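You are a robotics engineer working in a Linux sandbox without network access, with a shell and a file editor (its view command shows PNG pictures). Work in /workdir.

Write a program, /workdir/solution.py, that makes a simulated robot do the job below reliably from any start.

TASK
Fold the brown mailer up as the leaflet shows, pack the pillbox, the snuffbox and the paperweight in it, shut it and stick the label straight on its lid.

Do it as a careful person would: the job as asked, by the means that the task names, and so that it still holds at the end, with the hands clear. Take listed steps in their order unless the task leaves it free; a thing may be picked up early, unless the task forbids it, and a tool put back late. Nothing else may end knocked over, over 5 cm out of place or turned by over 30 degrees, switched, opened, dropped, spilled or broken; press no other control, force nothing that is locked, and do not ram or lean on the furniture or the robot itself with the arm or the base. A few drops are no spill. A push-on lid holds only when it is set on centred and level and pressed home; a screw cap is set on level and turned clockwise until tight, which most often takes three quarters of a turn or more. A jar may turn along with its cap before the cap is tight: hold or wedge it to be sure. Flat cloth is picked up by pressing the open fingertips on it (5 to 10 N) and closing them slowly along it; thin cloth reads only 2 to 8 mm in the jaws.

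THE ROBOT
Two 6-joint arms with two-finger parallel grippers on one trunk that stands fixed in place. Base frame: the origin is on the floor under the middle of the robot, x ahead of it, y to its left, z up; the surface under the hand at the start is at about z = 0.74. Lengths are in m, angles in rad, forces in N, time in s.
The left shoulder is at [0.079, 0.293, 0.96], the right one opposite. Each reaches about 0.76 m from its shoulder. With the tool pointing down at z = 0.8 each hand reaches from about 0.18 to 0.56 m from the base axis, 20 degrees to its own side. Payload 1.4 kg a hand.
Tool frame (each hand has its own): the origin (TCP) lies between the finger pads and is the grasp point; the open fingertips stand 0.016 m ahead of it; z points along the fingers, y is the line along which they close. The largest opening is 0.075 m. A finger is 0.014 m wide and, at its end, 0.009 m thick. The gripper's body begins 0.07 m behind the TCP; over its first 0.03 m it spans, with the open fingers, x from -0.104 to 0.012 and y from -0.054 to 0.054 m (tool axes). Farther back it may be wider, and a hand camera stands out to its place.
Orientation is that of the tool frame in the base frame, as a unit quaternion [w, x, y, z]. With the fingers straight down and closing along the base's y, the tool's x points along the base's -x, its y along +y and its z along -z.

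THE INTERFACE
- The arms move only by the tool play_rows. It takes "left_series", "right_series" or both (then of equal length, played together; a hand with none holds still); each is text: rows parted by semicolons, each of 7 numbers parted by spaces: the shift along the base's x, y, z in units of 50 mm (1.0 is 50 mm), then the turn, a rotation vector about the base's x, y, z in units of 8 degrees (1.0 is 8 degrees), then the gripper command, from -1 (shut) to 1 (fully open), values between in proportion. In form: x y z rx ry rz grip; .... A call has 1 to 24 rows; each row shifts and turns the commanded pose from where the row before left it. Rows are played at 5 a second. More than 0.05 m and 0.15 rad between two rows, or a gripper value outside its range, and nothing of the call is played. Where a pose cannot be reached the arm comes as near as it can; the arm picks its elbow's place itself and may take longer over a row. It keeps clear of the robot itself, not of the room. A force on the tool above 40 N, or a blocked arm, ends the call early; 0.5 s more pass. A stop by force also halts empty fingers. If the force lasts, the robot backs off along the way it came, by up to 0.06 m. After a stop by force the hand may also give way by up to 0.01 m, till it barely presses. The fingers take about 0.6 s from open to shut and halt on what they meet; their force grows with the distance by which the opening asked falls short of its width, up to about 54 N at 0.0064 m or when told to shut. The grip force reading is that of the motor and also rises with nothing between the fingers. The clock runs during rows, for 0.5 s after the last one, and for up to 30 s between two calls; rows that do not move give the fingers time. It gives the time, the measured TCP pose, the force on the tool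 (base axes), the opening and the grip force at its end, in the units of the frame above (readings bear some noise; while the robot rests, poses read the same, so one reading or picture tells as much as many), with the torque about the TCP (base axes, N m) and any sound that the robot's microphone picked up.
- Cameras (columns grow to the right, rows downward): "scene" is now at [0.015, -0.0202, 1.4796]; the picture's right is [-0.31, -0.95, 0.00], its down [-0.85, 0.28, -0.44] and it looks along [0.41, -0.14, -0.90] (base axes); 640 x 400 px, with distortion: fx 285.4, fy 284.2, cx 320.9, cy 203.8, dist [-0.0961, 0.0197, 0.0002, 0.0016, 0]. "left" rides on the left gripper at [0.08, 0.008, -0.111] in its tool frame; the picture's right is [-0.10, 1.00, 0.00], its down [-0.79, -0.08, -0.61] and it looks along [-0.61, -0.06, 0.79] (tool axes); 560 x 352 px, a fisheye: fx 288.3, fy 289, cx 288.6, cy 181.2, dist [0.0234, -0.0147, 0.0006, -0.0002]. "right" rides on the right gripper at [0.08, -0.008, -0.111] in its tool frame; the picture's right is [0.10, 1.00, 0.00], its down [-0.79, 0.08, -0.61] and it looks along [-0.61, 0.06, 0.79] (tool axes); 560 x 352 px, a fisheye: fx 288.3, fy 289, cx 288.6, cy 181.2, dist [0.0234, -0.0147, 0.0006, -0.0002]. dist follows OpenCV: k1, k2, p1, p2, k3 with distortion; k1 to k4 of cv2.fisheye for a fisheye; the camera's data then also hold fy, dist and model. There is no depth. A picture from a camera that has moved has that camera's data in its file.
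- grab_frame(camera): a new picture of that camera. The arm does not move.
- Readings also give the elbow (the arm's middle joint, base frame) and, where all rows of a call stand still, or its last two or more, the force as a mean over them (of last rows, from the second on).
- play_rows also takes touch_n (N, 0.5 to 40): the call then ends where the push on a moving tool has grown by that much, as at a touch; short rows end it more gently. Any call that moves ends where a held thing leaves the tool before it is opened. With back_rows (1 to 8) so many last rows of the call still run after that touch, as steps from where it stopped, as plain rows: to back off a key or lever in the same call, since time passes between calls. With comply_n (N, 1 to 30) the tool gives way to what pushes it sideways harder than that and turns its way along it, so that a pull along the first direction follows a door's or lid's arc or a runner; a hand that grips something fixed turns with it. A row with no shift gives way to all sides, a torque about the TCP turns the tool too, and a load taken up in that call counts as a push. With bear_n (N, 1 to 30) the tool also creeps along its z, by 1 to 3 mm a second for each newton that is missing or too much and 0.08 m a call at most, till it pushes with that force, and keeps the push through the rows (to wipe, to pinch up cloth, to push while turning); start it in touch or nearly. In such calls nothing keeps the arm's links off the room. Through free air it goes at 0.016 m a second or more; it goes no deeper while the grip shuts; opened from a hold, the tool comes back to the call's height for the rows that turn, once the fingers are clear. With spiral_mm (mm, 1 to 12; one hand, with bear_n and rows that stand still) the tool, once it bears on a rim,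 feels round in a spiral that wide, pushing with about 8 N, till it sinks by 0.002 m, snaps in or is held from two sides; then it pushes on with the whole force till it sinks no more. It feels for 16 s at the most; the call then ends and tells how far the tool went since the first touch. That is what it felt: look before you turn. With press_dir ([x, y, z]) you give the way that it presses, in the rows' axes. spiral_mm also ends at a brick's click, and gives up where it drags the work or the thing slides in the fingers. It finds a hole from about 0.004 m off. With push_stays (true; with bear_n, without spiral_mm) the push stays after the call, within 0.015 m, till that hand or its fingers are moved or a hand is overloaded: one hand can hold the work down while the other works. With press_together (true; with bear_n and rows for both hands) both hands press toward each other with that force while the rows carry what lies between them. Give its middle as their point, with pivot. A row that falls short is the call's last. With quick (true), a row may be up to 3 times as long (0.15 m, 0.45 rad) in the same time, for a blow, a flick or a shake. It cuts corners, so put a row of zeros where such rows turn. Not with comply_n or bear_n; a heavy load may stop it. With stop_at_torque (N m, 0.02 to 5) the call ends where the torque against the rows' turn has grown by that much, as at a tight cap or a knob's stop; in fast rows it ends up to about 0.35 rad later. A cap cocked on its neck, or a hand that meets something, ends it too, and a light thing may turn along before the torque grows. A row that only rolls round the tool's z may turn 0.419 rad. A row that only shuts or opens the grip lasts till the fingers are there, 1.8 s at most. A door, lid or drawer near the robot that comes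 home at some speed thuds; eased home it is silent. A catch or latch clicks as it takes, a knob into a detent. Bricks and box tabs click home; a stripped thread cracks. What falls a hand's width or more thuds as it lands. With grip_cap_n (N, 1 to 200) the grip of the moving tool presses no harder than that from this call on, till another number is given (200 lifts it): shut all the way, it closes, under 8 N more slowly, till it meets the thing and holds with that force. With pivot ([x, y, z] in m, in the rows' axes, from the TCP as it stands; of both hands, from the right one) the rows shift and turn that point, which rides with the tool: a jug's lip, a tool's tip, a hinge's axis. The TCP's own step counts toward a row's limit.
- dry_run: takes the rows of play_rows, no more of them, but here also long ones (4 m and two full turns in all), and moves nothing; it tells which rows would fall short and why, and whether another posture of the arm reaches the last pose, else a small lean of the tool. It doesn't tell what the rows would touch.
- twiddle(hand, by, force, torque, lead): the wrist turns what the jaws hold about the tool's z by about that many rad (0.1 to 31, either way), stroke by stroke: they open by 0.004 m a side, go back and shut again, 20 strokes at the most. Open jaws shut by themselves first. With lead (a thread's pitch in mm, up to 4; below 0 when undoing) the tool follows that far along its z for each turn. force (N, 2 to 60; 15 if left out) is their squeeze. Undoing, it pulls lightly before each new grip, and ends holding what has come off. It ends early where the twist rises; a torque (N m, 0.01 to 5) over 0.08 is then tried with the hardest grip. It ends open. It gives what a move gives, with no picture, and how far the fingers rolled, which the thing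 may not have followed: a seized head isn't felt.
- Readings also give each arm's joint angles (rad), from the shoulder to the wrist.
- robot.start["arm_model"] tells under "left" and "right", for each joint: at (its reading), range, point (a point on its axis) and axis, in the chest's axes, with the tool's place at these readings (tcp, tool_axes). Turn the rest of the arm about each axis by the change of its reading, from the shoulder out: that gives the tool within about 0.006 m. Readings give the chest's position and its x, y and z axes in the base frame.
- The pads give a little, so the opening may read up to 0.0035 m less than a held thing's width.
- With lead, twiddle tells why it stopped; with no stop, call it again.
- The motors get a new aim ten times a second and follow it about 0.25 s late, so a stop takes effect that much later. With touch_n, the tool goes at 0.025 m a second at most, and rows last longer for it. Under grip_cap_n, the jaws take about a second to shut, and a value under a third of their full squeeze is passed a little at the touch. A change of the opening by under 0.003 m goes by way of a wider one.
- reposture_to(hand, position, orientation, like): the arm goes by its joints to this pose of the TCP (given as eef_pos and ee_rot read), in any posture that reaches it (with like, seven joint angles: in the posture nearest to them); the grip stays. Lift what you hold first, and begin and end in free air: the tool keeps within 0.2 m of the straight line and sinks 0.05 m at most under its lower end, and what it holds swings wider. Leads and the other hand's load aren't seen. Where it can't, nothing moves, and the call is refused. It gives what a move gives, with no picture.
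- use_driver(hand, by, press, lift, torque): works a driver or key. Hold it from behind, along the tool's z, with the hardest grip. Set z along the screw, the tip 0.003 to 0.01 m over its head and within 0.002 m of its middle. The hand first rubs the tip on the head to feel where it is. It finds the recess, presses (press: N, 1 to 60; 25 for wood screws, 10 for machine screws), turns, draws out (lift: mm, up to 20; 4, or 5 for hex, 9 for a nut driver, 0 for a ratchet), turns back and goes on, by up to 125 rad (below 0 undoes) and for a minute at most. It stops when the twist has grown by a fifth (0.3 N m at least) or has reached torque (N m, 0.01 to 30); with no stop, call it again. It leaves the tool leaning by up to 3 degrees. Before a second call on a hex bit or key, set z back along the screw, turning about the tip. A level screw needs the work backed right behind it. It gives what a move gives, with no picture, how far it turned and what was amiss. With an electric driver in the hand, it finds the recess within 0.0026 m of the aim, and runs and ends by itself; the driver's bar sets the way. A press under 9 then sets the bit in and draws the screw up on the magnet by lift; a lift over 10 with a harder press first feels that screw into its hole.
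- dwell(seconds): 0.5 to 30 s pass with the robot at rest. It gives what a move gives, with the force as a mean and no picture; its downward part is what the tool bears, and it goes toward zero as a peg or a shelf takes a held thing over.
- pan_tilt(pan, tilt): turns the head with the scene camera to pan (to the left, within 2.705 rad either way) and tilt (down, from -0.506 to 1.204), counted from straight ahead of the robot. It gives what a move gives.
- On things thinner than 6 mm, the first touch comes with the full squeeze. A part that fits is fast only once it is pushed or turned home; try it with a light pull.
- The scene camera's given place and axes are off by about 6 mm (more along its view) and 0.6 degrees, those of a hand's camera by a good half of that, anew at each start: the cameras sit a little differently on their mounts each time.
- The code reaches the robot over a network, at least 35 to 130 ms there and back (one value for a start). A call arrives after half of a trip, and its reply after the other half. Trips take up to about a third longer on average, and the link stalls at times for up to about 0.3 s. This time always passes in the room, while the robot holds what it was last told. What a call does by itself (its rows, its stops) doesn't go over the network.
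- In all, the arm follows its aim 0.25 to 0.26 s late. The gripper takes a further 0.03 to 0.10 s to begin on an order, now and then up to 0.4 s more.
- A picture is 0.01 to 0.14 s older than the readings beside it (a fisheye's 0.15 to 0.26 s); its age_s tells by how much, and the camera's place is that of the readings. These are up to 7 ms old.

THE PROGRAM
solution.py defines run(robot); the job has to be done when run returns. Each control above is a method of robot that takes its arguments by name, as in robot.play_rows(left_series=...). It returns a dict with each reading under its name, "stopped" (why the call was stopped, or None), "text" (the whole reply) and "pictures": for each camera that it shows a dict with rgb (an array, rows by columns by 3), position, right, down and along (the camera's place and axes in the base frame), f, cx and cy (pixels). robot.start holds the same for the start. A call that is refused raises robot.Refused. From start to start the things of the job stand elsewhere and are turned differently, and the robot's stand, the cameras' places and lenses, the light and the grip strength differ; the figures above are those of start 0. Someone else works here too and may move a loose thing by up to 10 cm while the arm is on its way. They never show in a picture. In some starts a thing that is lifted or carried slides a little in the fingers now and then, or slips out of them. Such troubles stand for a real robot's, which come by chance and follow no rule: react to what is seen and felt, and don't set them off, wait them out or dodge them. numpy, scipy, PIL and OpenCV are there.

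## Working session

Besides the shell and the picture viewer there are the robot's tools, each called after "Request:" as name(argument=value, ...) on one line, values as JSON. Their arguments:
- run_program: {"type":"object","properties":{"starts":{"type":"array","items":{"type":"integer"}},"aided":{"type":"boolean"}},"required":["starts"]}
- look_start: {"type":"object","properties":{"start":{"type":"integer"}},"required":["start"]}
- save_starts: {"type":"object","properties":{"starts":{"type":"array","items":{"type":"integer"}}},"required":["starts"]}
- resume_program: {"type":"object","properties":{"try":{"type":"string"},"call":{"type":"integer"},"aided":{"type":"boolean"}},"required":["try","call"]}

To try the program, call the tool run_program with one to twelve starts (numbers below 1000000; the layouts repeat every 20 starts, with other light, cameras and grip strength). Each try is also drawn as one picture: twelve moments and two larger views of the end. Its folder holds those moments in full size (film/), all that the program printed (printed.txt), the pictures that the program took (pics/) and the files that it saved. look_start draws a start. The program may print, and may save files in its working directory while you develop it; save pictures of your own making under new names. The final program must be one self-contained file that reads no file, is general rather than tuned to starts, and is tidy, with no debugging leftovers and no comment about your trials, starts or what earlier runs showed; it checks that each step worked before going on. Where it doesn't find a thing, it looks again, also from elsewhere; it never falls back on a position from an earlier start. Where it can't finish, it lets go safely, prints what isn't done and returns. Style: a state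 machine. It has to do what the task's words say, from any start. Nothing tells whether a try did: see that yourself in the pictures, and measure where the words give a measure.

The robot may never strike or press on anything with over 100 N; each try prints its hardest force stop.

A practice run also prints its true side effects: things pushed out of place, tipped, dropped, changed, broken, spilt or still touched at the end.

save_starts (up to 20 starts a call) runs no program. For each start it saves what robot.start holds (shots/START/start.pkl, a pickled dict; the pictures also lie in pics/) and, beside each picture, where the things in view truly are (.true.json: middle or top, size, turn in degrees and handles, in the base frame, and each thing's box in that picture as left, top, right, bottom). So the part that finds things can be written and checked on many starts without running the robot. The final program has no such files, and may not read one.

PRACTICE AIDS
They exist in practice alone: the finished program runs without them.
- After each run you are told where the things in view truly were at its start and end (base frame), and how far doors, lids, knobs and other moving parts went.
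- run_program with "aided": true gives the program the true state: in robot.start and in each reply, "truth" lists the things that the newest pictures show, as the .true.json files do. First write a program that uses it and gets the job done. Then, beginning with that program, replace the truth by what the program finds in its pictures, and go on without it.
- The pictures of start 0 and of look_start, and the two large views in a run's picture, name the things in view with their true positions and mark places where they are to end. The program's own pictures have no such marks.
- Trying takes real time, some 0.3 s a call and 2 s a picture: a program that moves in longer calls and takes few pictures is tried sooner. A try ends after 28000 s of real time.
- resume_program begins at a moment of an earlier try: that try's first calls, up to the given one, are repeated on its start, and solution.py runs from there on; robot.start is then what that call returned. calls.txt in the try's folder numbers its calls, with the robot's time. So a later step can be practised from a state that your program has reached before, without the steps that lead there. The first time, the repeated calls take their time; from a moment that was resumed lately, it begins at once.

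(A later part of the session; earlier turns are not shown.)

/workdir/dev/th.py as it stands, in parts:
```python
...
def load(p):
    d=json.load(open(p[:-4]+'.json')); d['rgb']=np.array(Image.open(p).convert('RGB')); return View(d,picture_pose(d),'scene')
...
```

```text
truly, at the start (base frame, m): brown mailer middle [0.344, 0.06, 0.741], turned -75.0 degrees; pillbox middle [0.632, 0.274, 0.751], turned 78.0 degrees; brown mailer inside top [0.348, 0.061, 0.743], turned -75.0 degrees; snuffbox middle [0.359, 0.376, 0.751], turned 16.0 degrees; paperweight middle [0.433, 0.281, 0.751], turned -127.0 degrees; label middle [0.403, -0.24, 0.815], turned -123.0 degrees; brown mailer left wall top middle [0.304, 0.212, 0.741], turned to -0.0 degrees (shut 90.0, open 0.0); brown mailer left inner wall middle [0.296, 0.241, 0.741], turned to -0.0 degrees (shut 90.0, open 0.0); brown mailer left outer wall middle [0.312, 0.182, 0.741], turned to -0.0 degrees (shut 90.0, open 0.0); brown mailer left back ear middle [0.389, 0.193, 0.741], turned to 0.0 degrees (shut 90.0, open 0.0); brown mailer left front ear middle [0.239, 0.154, 0.741], turned to -0.0 degrees (shut 90.0, open 0.0); brown mailer left lid wing middle [0.469, 0.203, 0.741], turned to 0.0 degrees (shut 90.0, open 0.0); brown mailer back wall middle [0.421, 0.08, 0.741], turned to -0.0 degrees (shut 90.0, open 0.0); label feeder middle [0.442, -0.264, 0.777], turned -123.0 degrees; brown mailer front wall middle [0.268, 0.04, 0.741], turned to 0.0 degrees (shut 90.0, open 0.0); brown mailer lid middle [0.495, 0.1, 0.741], turned to -0.0 degrees (shut 90.0, open 0.0)
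truly, at the end (base frame, m): label middle [0.428, -0.019, 0.796], turned -59.0 degrees; label feeder middle [0.442, -0.264, 0.777], turned -123.0 degrees; brown mailer left wall top middle [0.367, 0.085, 0.797], turned to 86.2 degrees (shut 90.0, open 0.0); brown mailer left outer wall middle [0.365, 0.088, 0.769], turned to 89.5 degrees (shut 90.0, open 0.0); brown mailer left inner wall middle [0.369, 0.082, 0.77], turned to 93.0 degrees (shut 90.0, open 0.0); brown mailer left lid wing middle [0.371, 0.078, 0.774], turned to 88.9 degrees (shut 90.0, open 0.0); brown mailer right wall top middle [0.462, -0.08, 0.797], turned to 84.7 degrees (shut 90.0, open 0.0); brown mailer right outer wall middle [0.464, -0.083, 0.769], turned to 89.5 degrees (shut 90.0, open 0.0); brown mailer right inner wall middle [0.46, -0.077, 0.77], turned to 94.5 degrees (shut 90.0, open 0.0); brown mailer right lid wing middle [0.459, -0.073, 0.774], turned to 88.9 degrees (shut 90.0, open 0.0)
truly, parts that move: brown mailer left wall top turns from 90 (shut) to 0 (open) degrees: -0 at the start, -0.8 to 98.4 on the way, 86.2 at the end; brown mailer left inner wall turns from 90 (shut) to 0 (open) degrees: -0 at the start, -0.4 to 103.1 on the way, 93 at the end; brown mailer left outer wall turns from 90 (shut) to 0 (open) degrees: -0 at the start, -0.1 to 90.7 on the way, 89.5 at the end; brown mailer left back ear turns from 90 (shut) to 0 (open) degrees: 0 at the start, -35 to 152.8 on the way, 89.4 at the end; brown mailer left front ear turns from 90 (shut) to 0 (open) degrees: -0 at the start, -23.3 to 154.9 on the way, 89.4 at the end; brown mailer left lid wing turns from 90 (shut) to 0 (open) degrees: 0 at the start, -0.5 to 144.9 on the way, 88.9 at the end; brown mailer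 back wall turns from 90 (shut) to 0 (open) degrees: -0 at the start, -0 to 148.1 on the way, 91.4 at the end; brown mailer front wall turns from 90 (shut) to 0 (open) degrees: 0 at the start, 0 to 146.6 on the way, 89 at the end
The mailer is folded, packed, shut and labelled.

start 1050: the program ran to its end; ended at 1152 s after 558 calls; force stops 1, the hardest at 40 N; side effects: none; picture: runs/107_start1050/film.png
truly, at the start (base frame, m): brown mailer middle [0.324, -0.1, 0.741], turned -68.0 degrees; pillbox middle [0.289, 0.154, 0.751], turned 179.0 degrees; brown mailer inside top [0.327, -0.099, 0.743], turned -68.0 degrees; snuffbox middle [0.391, 0.14, 0.751], turned 11.0 degrees; paperweight middle [0.469, 0.112, 0.751], turned 85.0 degrees; label middle [0.309, -0.46, 0.815], turned -80.0 degrees; brown mailer right outer wall middle [0.37, -0.217, 0.741], turned to -0.0 degrees (shut 90.0, open 0.0); brown mailer right front ear middle [0.295, -0.238, 0.741], turned to -0.0 degrees (shut 90.0, open 0.0); brown mailer right wall top middle [0.382, -0.246, 0.741], turned to -0.0 degrees (shut 90.0, open 0.0); brown mailer right inner wall middle [0.393, -0.274, 0.741], turned to 0.0 degrees (shut 90.0, open 0.0); brown mailer right back ear middle [0.439, -0.18, 0.741], turned to 0.0 degrees (shut 90.0, open 0.0); brown mailer front wall middle [0.251, -0.129, 0.741], turned to 0.0 degrees (shut 90.0, open 0.0); brown mailer back wall middle [0.397, -0.071, 0.741], turned to -0.0 degrees (shut 90.0, open 0.0); brown mailer right lid wing middle [0.509, -0.141, 0.741], turned to 0.0 degrees (shut 90.0, open 0.0); label feeder middle [0.353, -0.452, 0.777], turned -80.0 degrees; brown mailer lid middle [0.469, -0.042, 0.741],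 turned to -0.0 degrees (shut 90.0, open 0.0)
truly, at the end (base frame, m): label middle [0.431, -0.029, 0.798], turned -60.0 degrees; label feeder middle [0.353, -0.452, 0.777], turned -80.0 degrees; brown mailer left wall top middle [0.368, 0.075, 0.797], turned to 86.1 degrees (shut 90.0, open 0.0); brown mailer left outer wall middle [0.366, 0.078, 0.769], turned to 89.5 degrees (shut 90.0, open 0.0); brown mailer left inner wall middle [0.37, 0.071, 0.77], turned to 93.1 degrees (shut 90.0, open 0.0); brown mailer left lid wing middle [0.371, 0.068, 0.777], turned to 88.8 degrees (shut 90.0, open 0.0); brown mailer right wall top middle [0.463, -0.09, 0.797], turned to 86.8 degrees (shut 90.0, open 0.0); brown mailer right outer wall middle [0.465, -0.093, 0.769], turned to 89.5 degrees (shut 90.0, open 0.0); brown mailer right lid wing middle [0.459, -0.083, 0.777], turned to 88.8 degrees (shut 90.0, open 0.0); brown mailer right inner wall middle [0.461, -0.087, 0.77], turned to 92.4 degrees (shut 90.0, open 0.0)
truly, parts that move: brown mailer right outer wall turns from 90 (shut) to 0 (open) degrees: -0 at the start, -0 to 90.6 on the way, 89.5 at the end; brown mailer right front ear turns from 90 (shut) to 0 (open) degrees: -0 at the start, -27.4 to 153.5 on the way, 89.4 at the end; brown mailer right wall top turns from 90 (shut) to 0 (open) degrees: -0 at the start, -0.5 to 99.1 on the way, 86.8 at the end; brown mailer right inner wall turns from 90 (shut) to 0 (open) degrees: 0 at the start, 0 to 111 on the way, 92.4 at the end; brown mailer right back ear turns from 90 (shut) to 0 (open) degrees: 0 at the start, -37.3 to 152.8 on the way, 89.4 at the end; brown mailer front wall turns from 90 (shut) to 0 (open) degrees: 0 at the start, 0 to 148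 on the way, 89 at the end; brown mailer back wall turns from 90 (shut) to 0 (open) degrees: -0 at the start, -0 to 148.9 on the way, 91.4 at the end; brown mailer right lid wing turns from 90 (shut) to 0 (open) degrees: 0 at the start, -0.3 to 144.7 on the way, 88.8 at the end
The mailer is folded, packed, shut and labelled.

start 1051: the program ran to its end; ended at 1067 s after 530 calls; force stops 2, the hardest at 40 N; side effects: none; picture: runs/107_start1051/film.png
truly, at the start (base frame, m): brown mailer middle [0.383, -0.094, 0.741], turned -122.0 degrees; pillbox middle [0.321, 0.127, 0.751], turned -168.0 degrees; brown mailer inside top [0.386, -0.096, 0.743], turned -122.0 degrees; snuffbox middle [0.396, 0.172, 0.751], turned 95.0 degrees; paperweight middle [0.553, 0.097, 0.751], turned 103.0 degrees; label middle [0.454, -0.501, 0.815], turned -68.0 degrees; brown mailer right outer wall middle [0.316, -0.201, 0.741], turned to -0.0 degrees (shut 90.0, open 0.0); brown mailer right back ear middle [0.386, -0.234, 0.741], turned to 0.0 degrees (shut 90.0, open 0.0); brown mailer right wall top middle [0.299, -0.227, 0.741], turned to -0.0 degrees (shut 90.0, open 0.0); brown mailer left front ear middle [0.379, 0.047, 0.741], turned to -0.0 degrees (shut 90.0, open 0.0); brown mailer back wall middle [0.45, -0.136, 0.741], turned to -0.0 degrees (shut 90.0, open 0.0); brown mailer right front ear middle [0.255, -0.152, 0.741], turned to -0.0 degrees (shut 90.0, open 0.0); brown mailer right inner wall middle [0.283, -0.252, 0.741], turned to 0.0 degrees (shut 90.0, open 0.0); brown mailer front wall middle [0.316, -0.052, 0.741], turned to 0.0 degrees (shut 90.0, open 0.0); brown mailer right lid wing middle [0.459, -0.268, 0.741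], turned to 0.0 degrees (shut 90.0, open 0.0); brown mailer lid middle [0.515, -0.177, 0.741], turned to -0.0 degrees (shut 90.0, open 0.0)
truly, at the end (base frame, m): label middle [0.433, -0.027, 0.796], turned -60.0 degrees; label feeder middle [0.496, -0.483, 0.777], turned -67.0 degrees; brown mailer left wall top middle [0.372, 0.077, 0.797], turned to 81.8 degrees (shut 90.0, open 0.0); brown mailer left outer wall middle [0.371, 0.08, 0.769], turned to 89.5 degrees (shut 90.0, open 0.0); brown mailer left inner wall middle [0.374, 0.074, 0.771], turned to 97.4 degrees (shut 90.0, open 0.0); brown mailer left lid wing middle [0.377, 0.071, 0.774], turned to 88.9 degrees (shut 90.0, open 0.0); brown mailer right wall top middle [0.468, -0.087, 0.797], turned to 81.5 degrees (shut 90.0, open 0.0); brown mailer right outer wall middle [0.47, -0.09, 0.769], turned to 89.5 degrees (shut 90.0, open 0.0); brown mailer right inner wall middle [0.466, -0.084, 0.771], turned to 97.6 degrees (shut 90.0, open 0.0)
truly, parts that move: brown mailer right outer wall turns from 90 (shut) to 0 (open) degrees: -0 at the start, -0 to 90.5 on the way, 89.5 at the end; brown mailer right back ear turns from 90 (shut) to 0 (open) degrees: 0 at the start, -33.5 to 149.4 on the way, 89.5 at the end; brown mailer right wall top turns from 90 (shut) to 0 (open) degrees: -0 at the start, -0.5 to 98.8 on the way, 81.5 at the end; brown mailer left front ear turns from 90 (shut) to 0 (open) degrees: -0 at the start, -27.8 to 156.8 on the way, 89.4 at the end; brown mailer back wall turns from 90 (shut) to 0 (open) degrees: -0 at the start, -0 to 148.2 on the way, 91.4 at the end; brown mailer right front ear turns from 90 (shut) to 0 (open) degrees: -0 at the start, -27.8 to 147.7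 on the way, 89.4 at the end; brown mailer right inner wall turns from 90 (shut) to 0 (open) degrees: 0 at the start, 0 to 110.8 on the way, 97.6 at the end; brown mailer front wall turns from 90 (shut) to 0 (open) degrees: 0 at the start, 0 to 148.4 on the way, 89 at the end
The mailer is folded, packed, shut and labelled.

start 1052: the program ran to its end; ended at 1089 s after 531 calls; force stops 0; side effects: none; picture: runs/107_start1052/film.png
truly, at the start (base frame, m): brown mailer middle [0.285, 0.063, 0.741], turned -117.0 degrees; pillbox middle [0.279, 0.43, 0.751], turned 85.0 degrees; brown mailer inside top [0.289, 0.061, 0.743], turned -117.0 degrees; snuffbox middle [0.295, 0.307, 0.751], turned -13.0 degrees; paperweight middle [0.383, 0.391, 0.751], turned -144.0 degrees; label middle [0.251, -0.25, 0.815], turned -125.0 degrees; brown mailer right outer wall middle [0.228, -0.049, 0.741], turned to -0.0 degrees (shut 90.0, open 0.0); brown mailer back wall middle [0.356, 0.027, 0.741], turned to -0.0 degrees (shut 90.0, open 0.0); brown mailer front wall middle [0.215, 0.099, 0.741], turned to 0.0 degrees (shut 90.0, open 0.0); brown mailer right back ear middle [0.301, -0.076, 0.741], turned to 0.0 degrees (shut 90.0, open 0.0); brown mailer right front ear middle [0.163, -0.006, 0.741], turned to -0.0 degrees (shut 90.0, open 0.0); brown mailer right wall top middle [0.214, -0.076, 0.741], turned to -0.0 degrees (shut 90.0, open 0.0); brown mailer right inner wall middle [0.2, -0.103, 0.741], turned to 0.0 degrees (shut 90.0, open 0.0); brown mailer lid middle [0.425, -0.008, 0.741], turned to -0.0 degrees (shut 90.0, open 0.0); brown mailer right lid wing middle [0.376, -0.103, 0.741], turned to 0.0 degrees (shut 90.0, open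 0.0); brown mailer left outer wall middle [0.343, 0.175, 0.741], turned to -0.0 degrees (shut 90.0, open 0.0)
truly, at the end (base frame, m): label middle [0.433, -0.03, 0.796], turned -61.0 degrees; label feeder middle [0.288, -0.276, 0.777], turned -125.0 degrees; brown mailer left wall top middle [0.371, 0.079, 0.797], turned to 86.4 degrees (shut 90.0, open 0.0); brown mailer left outer wall middle [0.369, 0.081, 0.769], turned to 89.5 degrees (shut 90.0, open 0.0); brown mailer left inner wall middle [0.373, 0.075, 0.77], turned to 92.8 degrees (shut 90.0, open 0.0); brown mailer left lid wing middle [0.376, 0.072, 0.774], turned to 88.9 degrees (shut 90.0, open 0.0); brown mailer right wall top middle [0.464, -0.088, 0.797], turned to 85.8 degrees (shut 90.0, open 0.0); brown mailer right outer wall middle [0.465, -0.091, 0.769], turned to 89.5 degrees (shut 90.0, open 0.0); brown mailer right inner wall middle [0.462, -0.085, 0.77], turned to 93.5 degrees (shut 90.0, open 0.0)
truly, parts that move: brown mailer right outer wall turns from 90 (shut) to 0 (open) degrees: -0 at the start, -0 to 90.7 on the way, 89.5 at the end; brown mailer back wall turns from 90 (shut) to 0 (open) degrees: -0 at the start, -0 to 148.4 on the way, 90.6 at the end; brown mailer front wall turns from 90 (shut) to 0 (open) degrees: 0 at the start, 0 to 148.6 on the way, 89.9 at the end; brown mailer right back ear turns from 90 (shut) to 0 (open) degrees: 0 at the start, -34.3 to 148.8 on the way, 89.4 at the end; brown mailer right front ear turns from 90 (shut) to 0 (open) degrees: -0 at the start, -28.1 to 150.2 on the way, 89.4 at the end; brown mailer right wall top turns from 90 (shut) to 0 (open) degrees: -0 at the start, -0.5 to 99.3 on the way, 85.8 at the end; brown mailer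 right inner wall turns from 90 (shut) to 0 (open) degrees: 0 at the start, 0 to 105.2 on the way, 93.5 at the end; brown mailer lid turns from 90 (shut) to 0 (open) degrees: -0 at the start, -1.8 to 93.8 on the way, 92 at the end
The mailer is folded, packed, shut and labelled.

start 1053: the program ran to its end; ended at 1028 s after 511 calls; force stops 0; side effects: none; picture: runs/107_start1053/film.png
truly, at the start (base frame, m): brown mailer middle [0.31, 0.014, 0.741], turned -106.0 degrees; pillbox middle [0.23, 0.329, 0.751], turned -107.0 degrees; brown mailer inside top [0.314, 0.013, 0.743], turned -106.0 degrees; snuffbox middle [0.422, 0.371, 0.751], turned -162.0 degrees; paperweight middle [0.48, 0.26, 0.751], turned -49.0 degrees; label middle [0.393, -0.31, 0.815], turned -72.0 degrees; brown mailer left inner wall middle [0.361, 0.194, 0.741], turned to -0.0 degrees (shut 90.0, open 0.0); brown mailer right outer wall middle [0.276, -0.108, 0.741], turned to -0.0 degrees (shut 90.0, open 0.0); brown mailer right front ear middle [0.204, -0.078, 0.741], turned to -0.0 degrees (shut 90.0, open 0.0); brown mailer left wall top middle [0.353, 0.165, 0.741], turned to -0.0 degrees (shut 90.0, open 0.0); brown mailer left front ear middle [0.268, 0.148, 0.741], turned to -0.0 degrees (shut 90.0, open 0.0); brown mailer right wall top middle [0.268, -0.137, 0.741], turned to -0.0 degrees (shut 90.0, open 0.0); brown mailer front wall middle [0.235, 0.035, 0.741], turned to 0.0 degrees (shut 90.0, open 0.0); brown mailer right back ear middle [0.353, -0.12, 0.741], turned to 0.0 degrees (shut 90.0, open 0.0); brown mailer back wall middle [0.387, -0.008, 0.741], turned to -0.0 degrees (shut 90.0, open 0.0); brown mailer left outer wall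 middle [0.345, 0.135, 0.741], turned to -0.0 degrees (shut 90.0, open 0.0)
truly, at the end (base frame, m): label middle [0.431, -0.018, 0.796], turned -60.0 degrees; label feeder middle [0.436, -0.296, 0.777], turned -72.0 degrees; brown mailer left wall top middle [0.369, 0.086, 0.797], turned to 83.9 degrees (shut 90.0, open 0.0); brown mailer left outer wall middle [0.368, 0.088, 0.769], turned to 89.5 degrees (shut 90.0, open 0.0); brown mailer left inner wall middle [0.371, 0.082, 0.771], turned to 95.3 degrees (shut 90.0, open 0.0); brown mailer left lid wing middle [0.374, 0.079, 0.774], turned to 88.9 degrees (shut 90.0, open 0.0); brown mailer right wall top middle [0.465, -0.079, 0.797], turned to 86.9 degrees (shut 90.0, open 0.0); brown mailer right outer wall middle [0.467, -0.082, 0.769], turned to 89.5 degrees (shut 90.0, open 0.0); brown mailer right inner wall middle [0.463, -0.076, 0.77], turned to 92.4 degrees (shut 90.0, open 0.0); brown mailer right lid wing middle [0.462, -0.072, 0.774], turned to 88.9 degrees (shut 90.0, open 0.0)
truly, parts that move: brown mailer left inner wall turns from 90 (shut) to 0 (open) degrees: -0 at the start, -0 to 105.5 on the way, 95.3 at the end; brown mailer right outer wall turns from 90 (shut) to 0 (open) degrees: -0 at the start, -0 to 90.7 on the way, 89.5 at the end; brown mailer right front ear turns from 90 (shut) to 0 (open) degrees: -0 at the start, -21.9 to 144.6 on the way, 89.4 at the end; brown mailer left wall top turns from 90 (shut) to 0 (open) degrees: -0 at the start, -0.8 to 98.8 on the way, 83.9 at the end; brown mailer left front ear turns from 90 (shut) to 0 (open) degrees: -0 at the start, -21.9 to 154.9 on the way, 89.4 at the end; brown mailer right wall top turns from 90 (shut) to 0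 (open) degrees: -0 at the start, -0.5 to 97.4 on the way, 86.9 at the end; brown mailer front wall turns from 90 (shut) to 0 (open) degrees: 0 at the start, 0 to 146.1 on the way, 88.4 at the end; brown mailer right back ear turns from 90 (shut) to 0 (open) degrees: 0 at the start, -38.5 to 144.2 on the way, 89.4 at the end
The mailer is folded, packed, shut and labelled.

start 1054: the program ran to its end; ended at 1074 s after 511 calls; force stops 1, the hardest at 40 N; side effects: none; picture: runs/107_start1054/film.png
truly, at the start (base frame, m): brown mailer middle [0.208, 0.09, 0.741], turned -90.0 degrees; pillbox middle [0.218, 0.499, 0.751], turned -69.0 degrees; brown mailer inside top [0.212, 0.09, 0.743], turned -90.0 degrees; snuffbox middle [0.355, 0.329, 0.751], turned 148.0 degrees; paperweight middle [0.376, 0.444, 0.751], turned 172.0 degrees; label middle [0.334, -0.255, 0.815], turned -115.0 degrees; brown mailer right back ear middle [0.285, -0.027, 0.741], turned to 0.0 degrees (shut 90.0, open 0.0); brown mailer back wall middle [0.287, 0.09, 0.741], turned to -0.0 degrees (shut 90.0, open 0.0); brown mailer right outer wall middle [0.208, -0.036, 0.741], turned to -0.0 degrees (shut 90.0, open 0.0); brown mailer right lid wing middle [0.365, -0.017, 0.741], turned to 0.0 degrees (shut 90.0, open 0.0); brown mailer lid middle [0.364, 0.09, 0.741], turned to -0.0 degrees (shut 90.0, open 0.0); brown mailer right wall top middle [0.208, -0.067, 0.741], turned to -0.0 degrees (shut 90.0, open 0.0); brown mailer right inner wall middle [0.208, -0.097, 0.741], turned to 0.0 degrees (shut 90.0, open 0.0); brown mailer right front ear middle [0.13, -0.027, 0.741], turned to -0.0 degrees (shut 90.0, open 0.0); brown mailer front wall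 middle [0.129, 0.09, 0.741], turned to -0.0 degrees (shut 90.0, open 0.0); brown mailer tuck flap middle [0.438, 0.09, 0.741], turned to -0.0 degrees (shut 90.0, open 0.0)
truly, at the end (base frame, m): label middle [0.426, -0.016, 0.796], turned -59.0 degrees; label feeder middle [0.376, -0.275, 0.777], turned -115.0 degrees; brown mailer left wall top middle [0.363, 0.088, 0.797], turned to 80.2 degrees (shut 90.0, open 0.0); brown mailer left outer wall middle [0.361, 0.091, 0.769], turned to 89.6 degrees (shut 90.0, open 0.0); brown mailer left inner wall middle [0.365, 0.085, 0.771], turned to 98.9 degrees (shut 90.0, open 0.0); brown mailer left lid wing middle [0.368, 0.082, 0.774], turned to 88.9 degrees (shut 90.0, open 0.0); brown mailer right wall top middle [0.461, -0.075, 0.797], turned to 81.6 degrees (shut 90.0, open 0.0); brown mailer right outer wall middle [0.462, -0.078, 0.769], turned to 89.5 degrees (shut 90.0, open 0.0)
truly, parts that move: brown mailer right back ear turns from 90 (shut) to 0 (open) degrees: 0 at the start, -36.3 to 150.2 on the way, 89.4 at the end; brown mailer back wall turns from 90 (shut) to 0 (open) degrees: -0 at the start, -0 to 148.9 on the way, 91.1 at the end; brown mailer right outer wall turns from 90 (shut) to 0 (open) degrees: -0 at the start, -0 to 90.5 on the way, 89.5 at the end; brown mailer right lid wing turns from 90 (shut) to 0 (open) degrees: 0 at the start, 0 to 146.5 on the way, 88.9 at the end; brown mailer lid turns from 90 (shut) to 0 (open) degrees: -0 at the start, -1.9 to 93.4 on the way, 91.5 at the end; brown mailer right wall top turns from 90 (shut) to 0 (open) degrees: -0 at the start, -0.5 to 99.1 on the way, 81.6 at the end; brown mailer right inner wall turns from 90 (shut) to 0 (open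) degrees: 0 at the start, 0 to 110.2 on the way, 97.6 at the end; brown mailer right front ear turns from 90 (shut) to 0 (open) degrees: -0 at the start, -22.2 to 153.5 on the way, 89.4 at the end
The mailer is folded, packed, shut and labelled.
```

```bash
cd /workdir; cat /tmp/ends.py; python3 /tmp/ends.py 107; cmp solution.py dev/solution_107.py && echo same107; ls runs/107_start1044 runs/107_start1044/film; grep -c . runs/107_start*/calls.txt
```

```text
import sys,glob,json
import numpy as np
from PIL import Image,ImageDraw
run=sys.argv[1]; ds=sorted(glob.glob(f'runs/{run}_start*'))
def crop(f,P,half=48):
    d=json.load(open(f[:-3]+'json')); v=np.array(P)-d['position']; z=v@d['along']
    x=d['cx']+d['f']*(v@d['right'])/z; y=d['cy']+d['f']*(v@d['down'])/z
    return Image.open(f).convert('RGB').crop((int(x-half*1.25),int(y-half),int(x+half*1.25),int(y+half))).resize((300,240),Image.BICUBIC)
m=Image.new('RGB',(300*6,240*2*((len(ds)+5)//6)))
for k,d in enumerate(ds):
    sc=sorted(glob.glob(d+'/pics/*_scene.png'))
    a,b=crop(sc[-8],(0.39,0,0.77)),crop(sc[-1],(0.415,0,0.79))
    ImageDraw.Draw(a).text((4,4),d.split('start')[1],fill='yellow')
    m.paste(a,(k%6*300,k//6*480)); m.paste(b,(k%6*300,k//6*480+240))
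m.save('/tmp/ends.png')
same107
runs/107_start1044:
calls.txt
film
film.png
pics
printed.txt
solution.py

runs/107_start1044/film:
00_0s.png
01_87s.png
02_180s.png
03_374s.png
04_504s.png
05_660s.png
06_727s.png
07_854s.png
08_945s.png
09_1010s.png
10_1109s.png
11_1208s.png
runs/107_start1007/calls.txt:503
runs/107_start1044/calls.txt:586
runs/107_start1045/calls.txt:522
runs/107_start1046/calls.txt:492
runs/107_start1047/calls.txt:519
runs/107_start1048/calls.txt:517
runs/107_start1049/calls.txt:546
runs/107_start1050/calls.txt:558
runs/107_start1051/calls.txt:530
runs/107_start1052/calls.txt:531
runs/107_start1053/calls.txt:511
runs/107_start1054/calls.txt:511
```

View /tmp/ends.png

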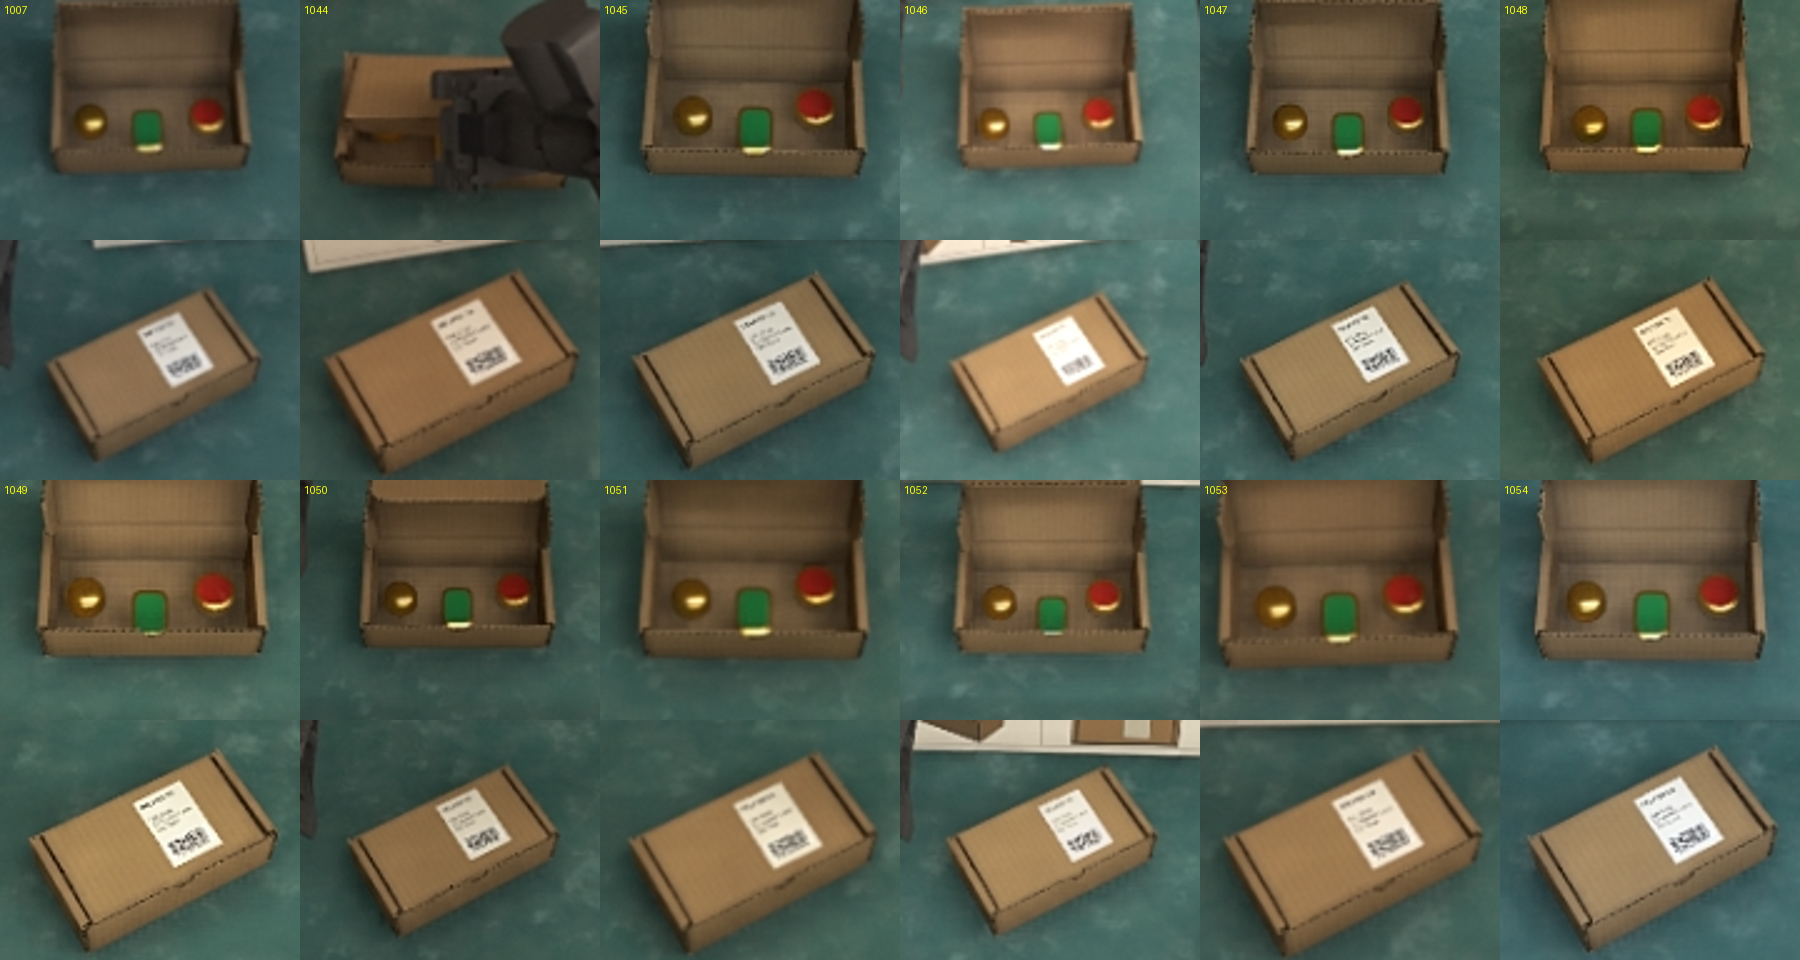

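```bash
cd /workdir; head -3 runs/107_start1044/calls.txt | cut -c1-300; for d in runs/107_start*; do echo "$d left_tool=$(grep -ci 'left the tool' $d/calls.txt) stops=$(grep -ci 'stopped' $d/calls.txt) scenes=$(ls $d/pics/*_scene.png | wc -l) printed=$(wc -l < $d/printed.txt)"; done; grep -hi -E 'stop|thud|left the' runs/107_start*/calls.txt | sed 's/.*\(stop.*\)/\1/' | cut -c1-100 | sed 's/[0-9.]\+/N/g' | sort | uniq -c | sort -rn | head
python3 - <<'E'
import numpy as np
D={1007:(-61,(.382,.079),(.48,-.092)),1044:(-62,(.377,.079),(.47,-.095)),1045:(-61,(.375,.075),(.471,-.097)),1046:(-61,(.373,.084),(.468,-.088)),1047:(-62,(.361,.084),(.458,-.088)),1048:(-60,(.359,.089),(.456,-.083)),1049:(-59,(.365,.088),(.464,-.083)),1050:(-60,(.366,.078),(.465,-.093)),1051:(-60,(.371,.08),(.47,-.09)),1052:(-61,(.369,.081),(.465,-.091)),1053:(-60,(.368,.088),(.467,-.082)),1054:(-59,(.361,.091),(.462,-.078))}
for k,(a,l,r) in D.items():
    print(k, round(a-np.degrees(np.arctan2(r[1]-l[1],r[0]-l[0])),1), end='; ')
import glob,json
from PIL import Image,ImageDraw
def crop(f,P,half=52):
    d=json.load(open(f[:-3]+'json')); v=np.array(P)-d['position']; z=v@d['along']
    x=d['cx']+d['f']*(v@d['right'])/z; y=d['cy']+d['f']*(v@d['down'])/z
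    return Image.open(f).convert('RGB').crop((int(x-half*1.25),int(y-half),int(x+half*1.25),int(y+half))).resize((250,200),Image.BICUBIC)
m=Image.new('RGB',(250*7,800))
for r,s in enumerate((1044,1050)):
    sc=sorted(glob.glob(f'runs/107_start{s}/pics/*_scene.png'))[-14:]
    for k,f in enumerate(sc):
        a=crop(f,(0.40,0,0.78)); ImageDraw.Draw(a).text((4,4),f'{s} '+f.split('/')[-1][:3],fill='yellow'); m.paste(a,(k%7*250,r*400+k//7*200))
m.save('/tmp/two.png')
E
```

```text
1 3.1 s play_rows
2 4.4 s pan_tilt
3 4.7 s grab_frame
runs/107_start1007 left_tool=0 stops=0 scenes=43 printed=1
runs/107_start1044 left_tool=0 stops=0 scenes=51 printed=1
runs/107_start1045 left_tool=0 stops=0 scenes=44 printed=1
runs/107_start1046 left_tool=0 stops=0 scenes=42 printed=1
runs/107_start1047 left_tool=0 stops=0 scenes=44 printed=1
runs/107_start1048 left_tool=0 stops=0 scenes=44 printed=1
runs/107_start1049 left_tool=0 stops=0 scenes=46 printed=1
runs/107_start1050 left_tool=0 stops=0 scenes=47 printed=1
runs/107_start1051 left_tool=0 stops=0 scenes=46 printed=1
runs/107_start1052 left_tool=0 stops=0 scenes=45 printed=1
runs/107_start1053 left_tool=0 stops=0 scenes=43 printed=1
runs/107_start1054 left_tool=0 stops=0 scenes=44 printed=1
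1007 -0.8; 1044 -0.1; 1045 -0.2; 1046 0.1; 1047 -1.4; 1048 0.6; 1049 0.9; 1050 -0.1; 1051 -0.2; 1052 -0.2; 1053 -0.2; 1054 0.1; 
```

View /tmp/two.png

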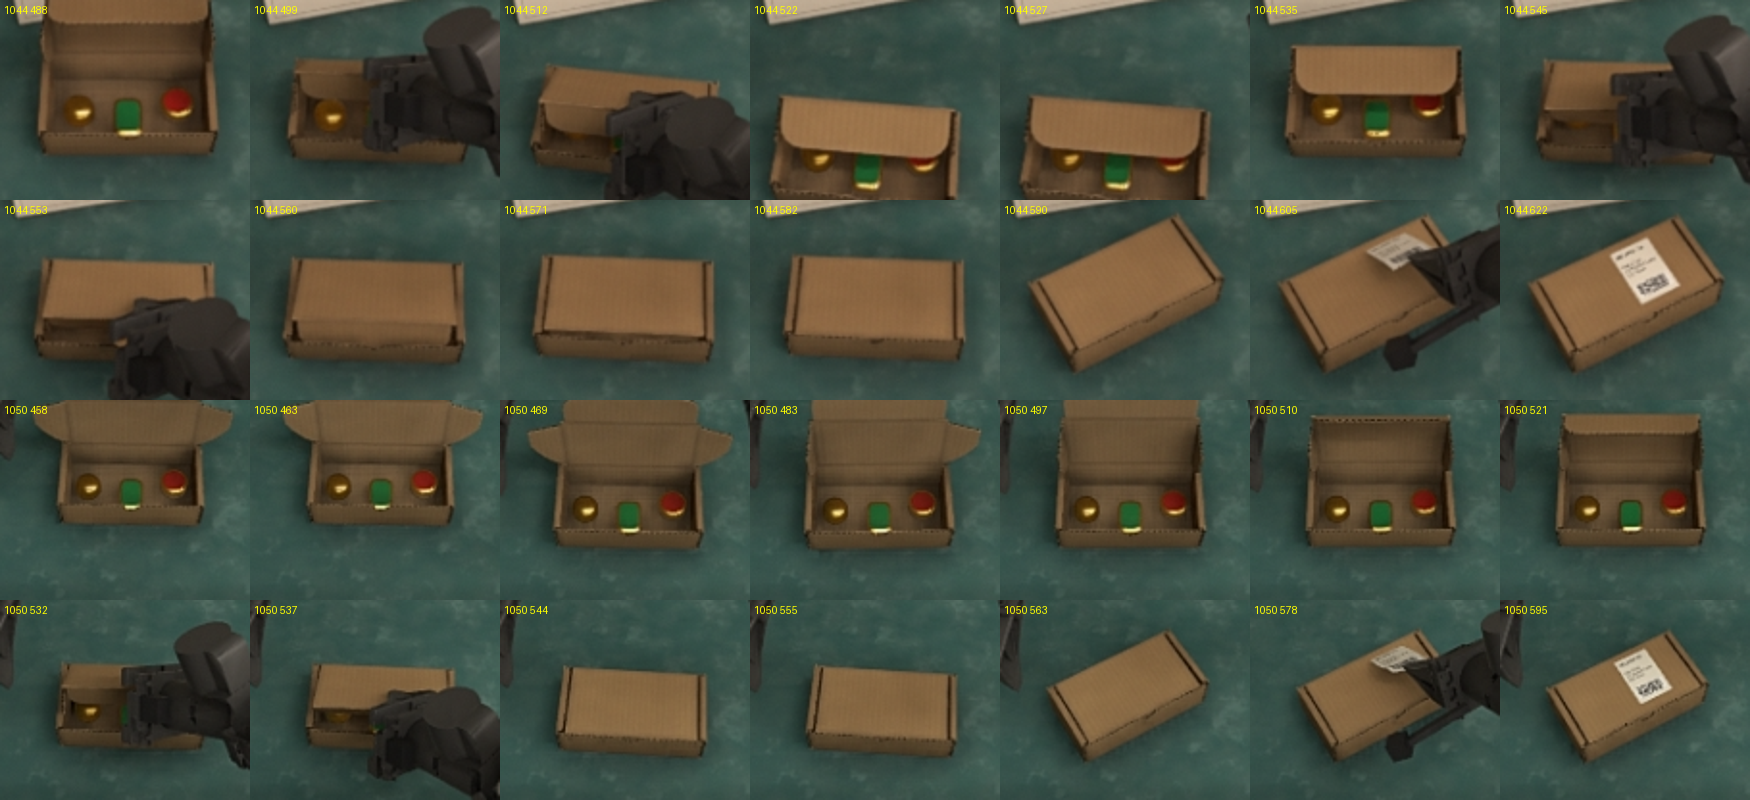

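View /workdir/runs/107_start1050/film.png

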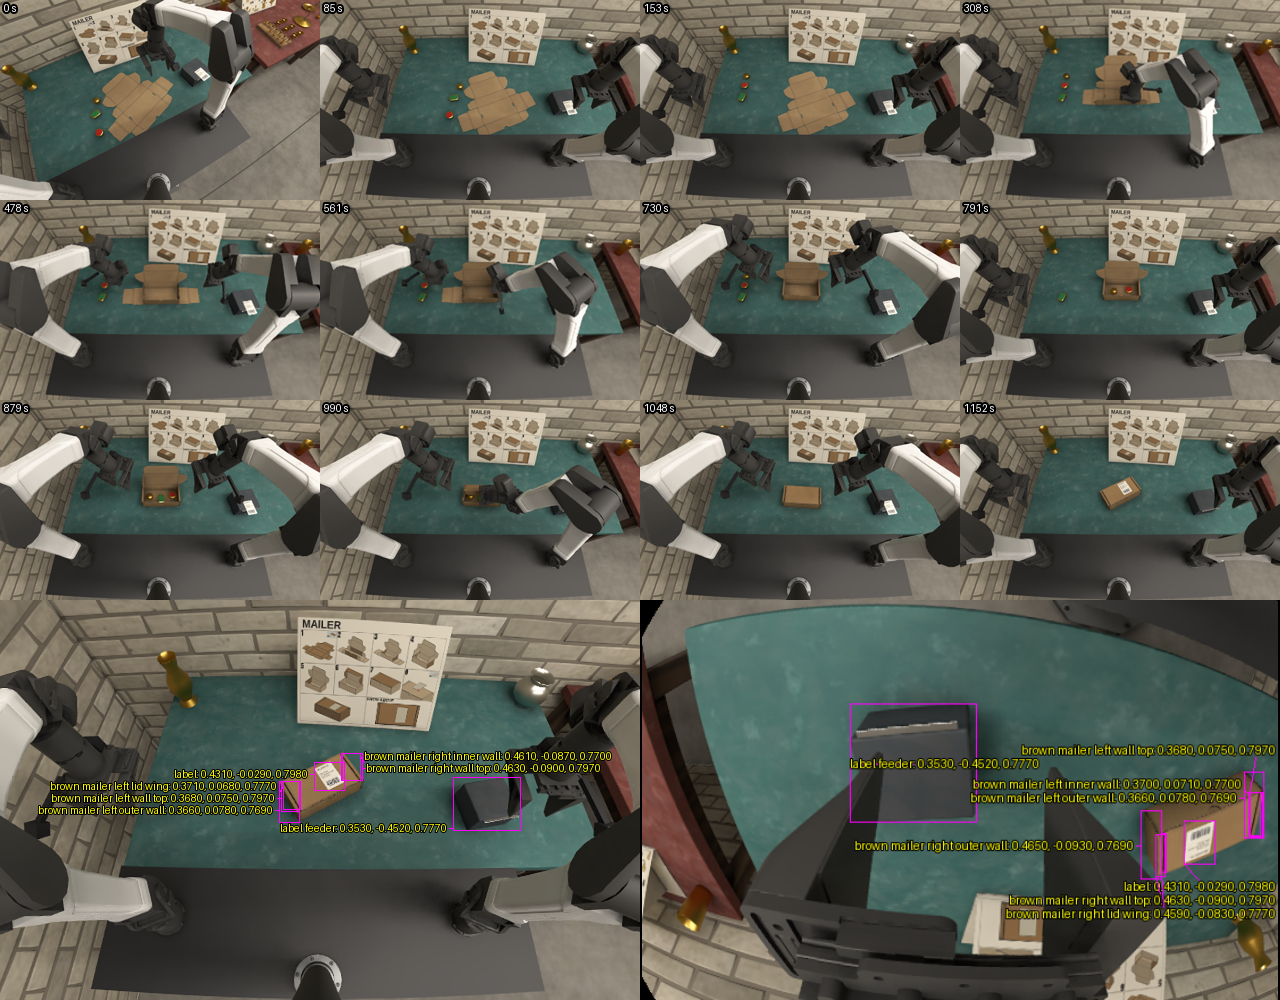

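```bash
cd /workdir; grep -n -E "print\(|open\(|truth|pickle|imwrite|TODO|debug|start [0-9]" solution.py; grep -n -E "^(import|from) " solution.py; tail -22 solution.py
python3 - <<'E'
import numpy as np,glob,json
from PIL import Image,ImageDraw
def crop(f,P):
    d=json.load(open(f[:-3]+'json')); v=np.array(P)-d['position']; z=v@d['along']
    s=d['f']/z; x=d['cx']+s*(v@d['right']); y=d['cy']+s*(v@d['down'])
    return Image.open(f).convert('RGB').crop((int(x-.33*s),int(y-.2*s),int(x+.33*s),int(y+.2*s))).resize((165,100),Image.BICUBIC)
ds=sorted(glob.glob('runs/107_start*')); m=Image.new('RGB',(165*12,100*len(ds)))
for r,d in enumerate(ds):
    sc=sorted(glob.glob(d+'/pics/*_scene.png')); e=6 if '1044' in d else 0
    for k,f in enumerate(sc[-22-e:-10-e]):
        a=crop(f,(0.42,0.19,0.75)); ImageDraw.Draw(a).text((2,2),d[-4:]+' '+f.split('/')[-1][:3],fill='yellow'); m.paste(a,(k*165,r*100))
m.save('/tmp/packing.png')
E
```

```text
2672:        print(f'Stopped: {trouble}. Not done: {", ".join(job.to_do)}.')
2675:        print('The mailer is folded, packed, shut and labelled.')
6:import re
7:from collections import Counter, namedtuple
8:from contextlib import suppress
10:import cv2
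11:import numpy as np
12:from scipy.ndimage import gaussian_filter, map_coordinates
13:from scipy.optimize import least_squares
14:from scipy.spatial.transform import Rotation
            self.survey(SHUT)
            return self.check_parcel
        label = self.eyes.label_on_lid(self.mailer.pose)
        if label is None or abs(wrap(label.yaw, 180)) > 6:
            self.attempt('see the label lie straight on the lid', 1)
            press_label(self.rig, self.mailer.pose)
            self.survey(SHUT)
            return self.check_parcel
        self.to_do.remove('stick the label')
        park(self.rig)
        return None


def run(robot):
    job = Job(robot)
    try:
        job.run()
    except (Failure, ValueError, robot.Refused) as trouble:
        print(f'Stopped: {trouble}. Not done: {", ".join(job.to_do)}.')
        let_go(job.rig)
    else:
        print('The mailer is folded, packed, shut and labelled.')
```

View /tmp/packing.png

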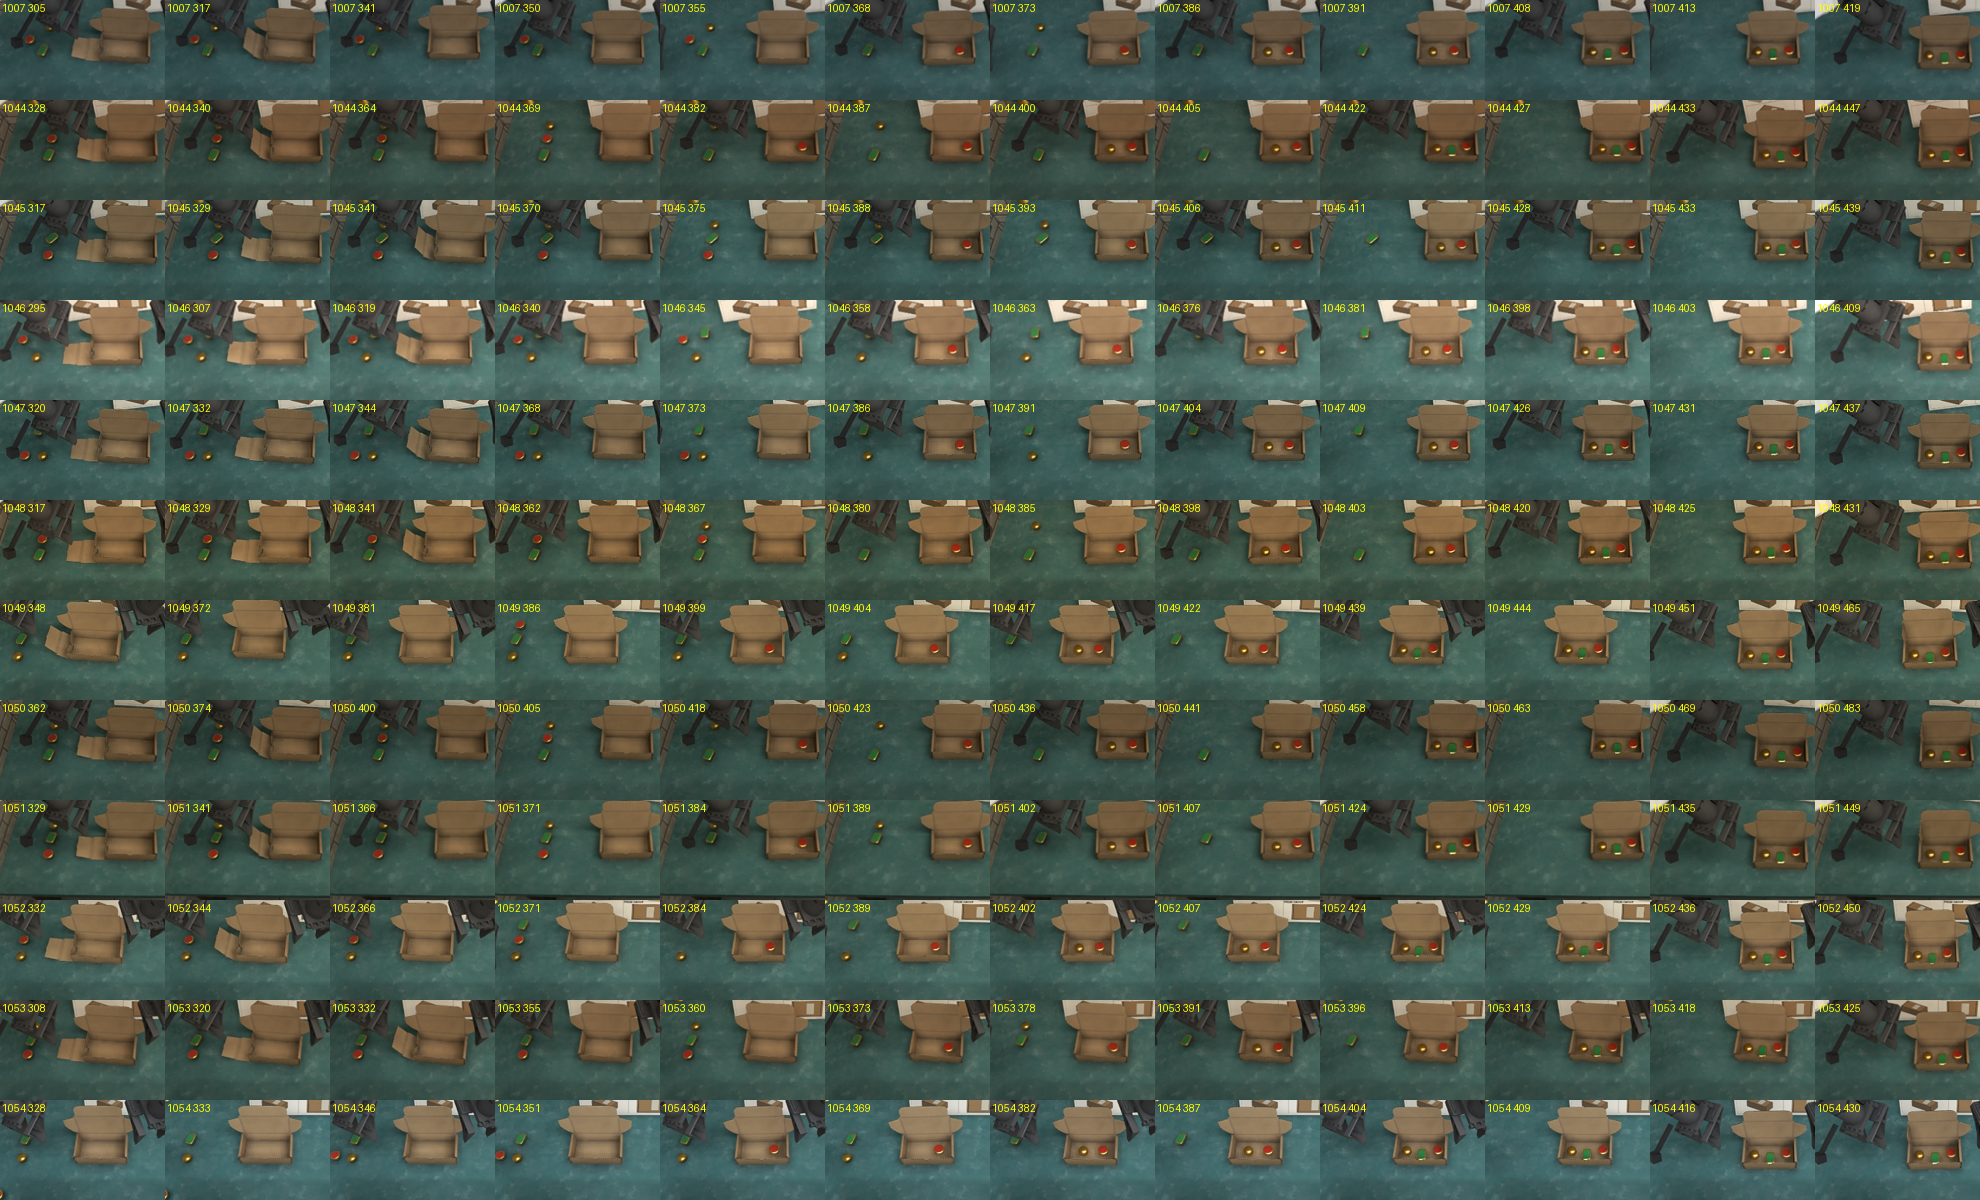

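```bash
cd /workdir; cmp solution.py runs/107_start1054/solution.py && cmp solution.py dev/solution_107.py && echo "solution.py is the version that ran"; python3 -c "compile(open('solution.py').read(),'solution.py','exec'); print('compiles')"; cat runs/107_start*/printed.txt | sort | uniq -c
```

```text
solution.py is the version that ran
compiles
     12 The mailer is folded, packed, shut and labelled.
```

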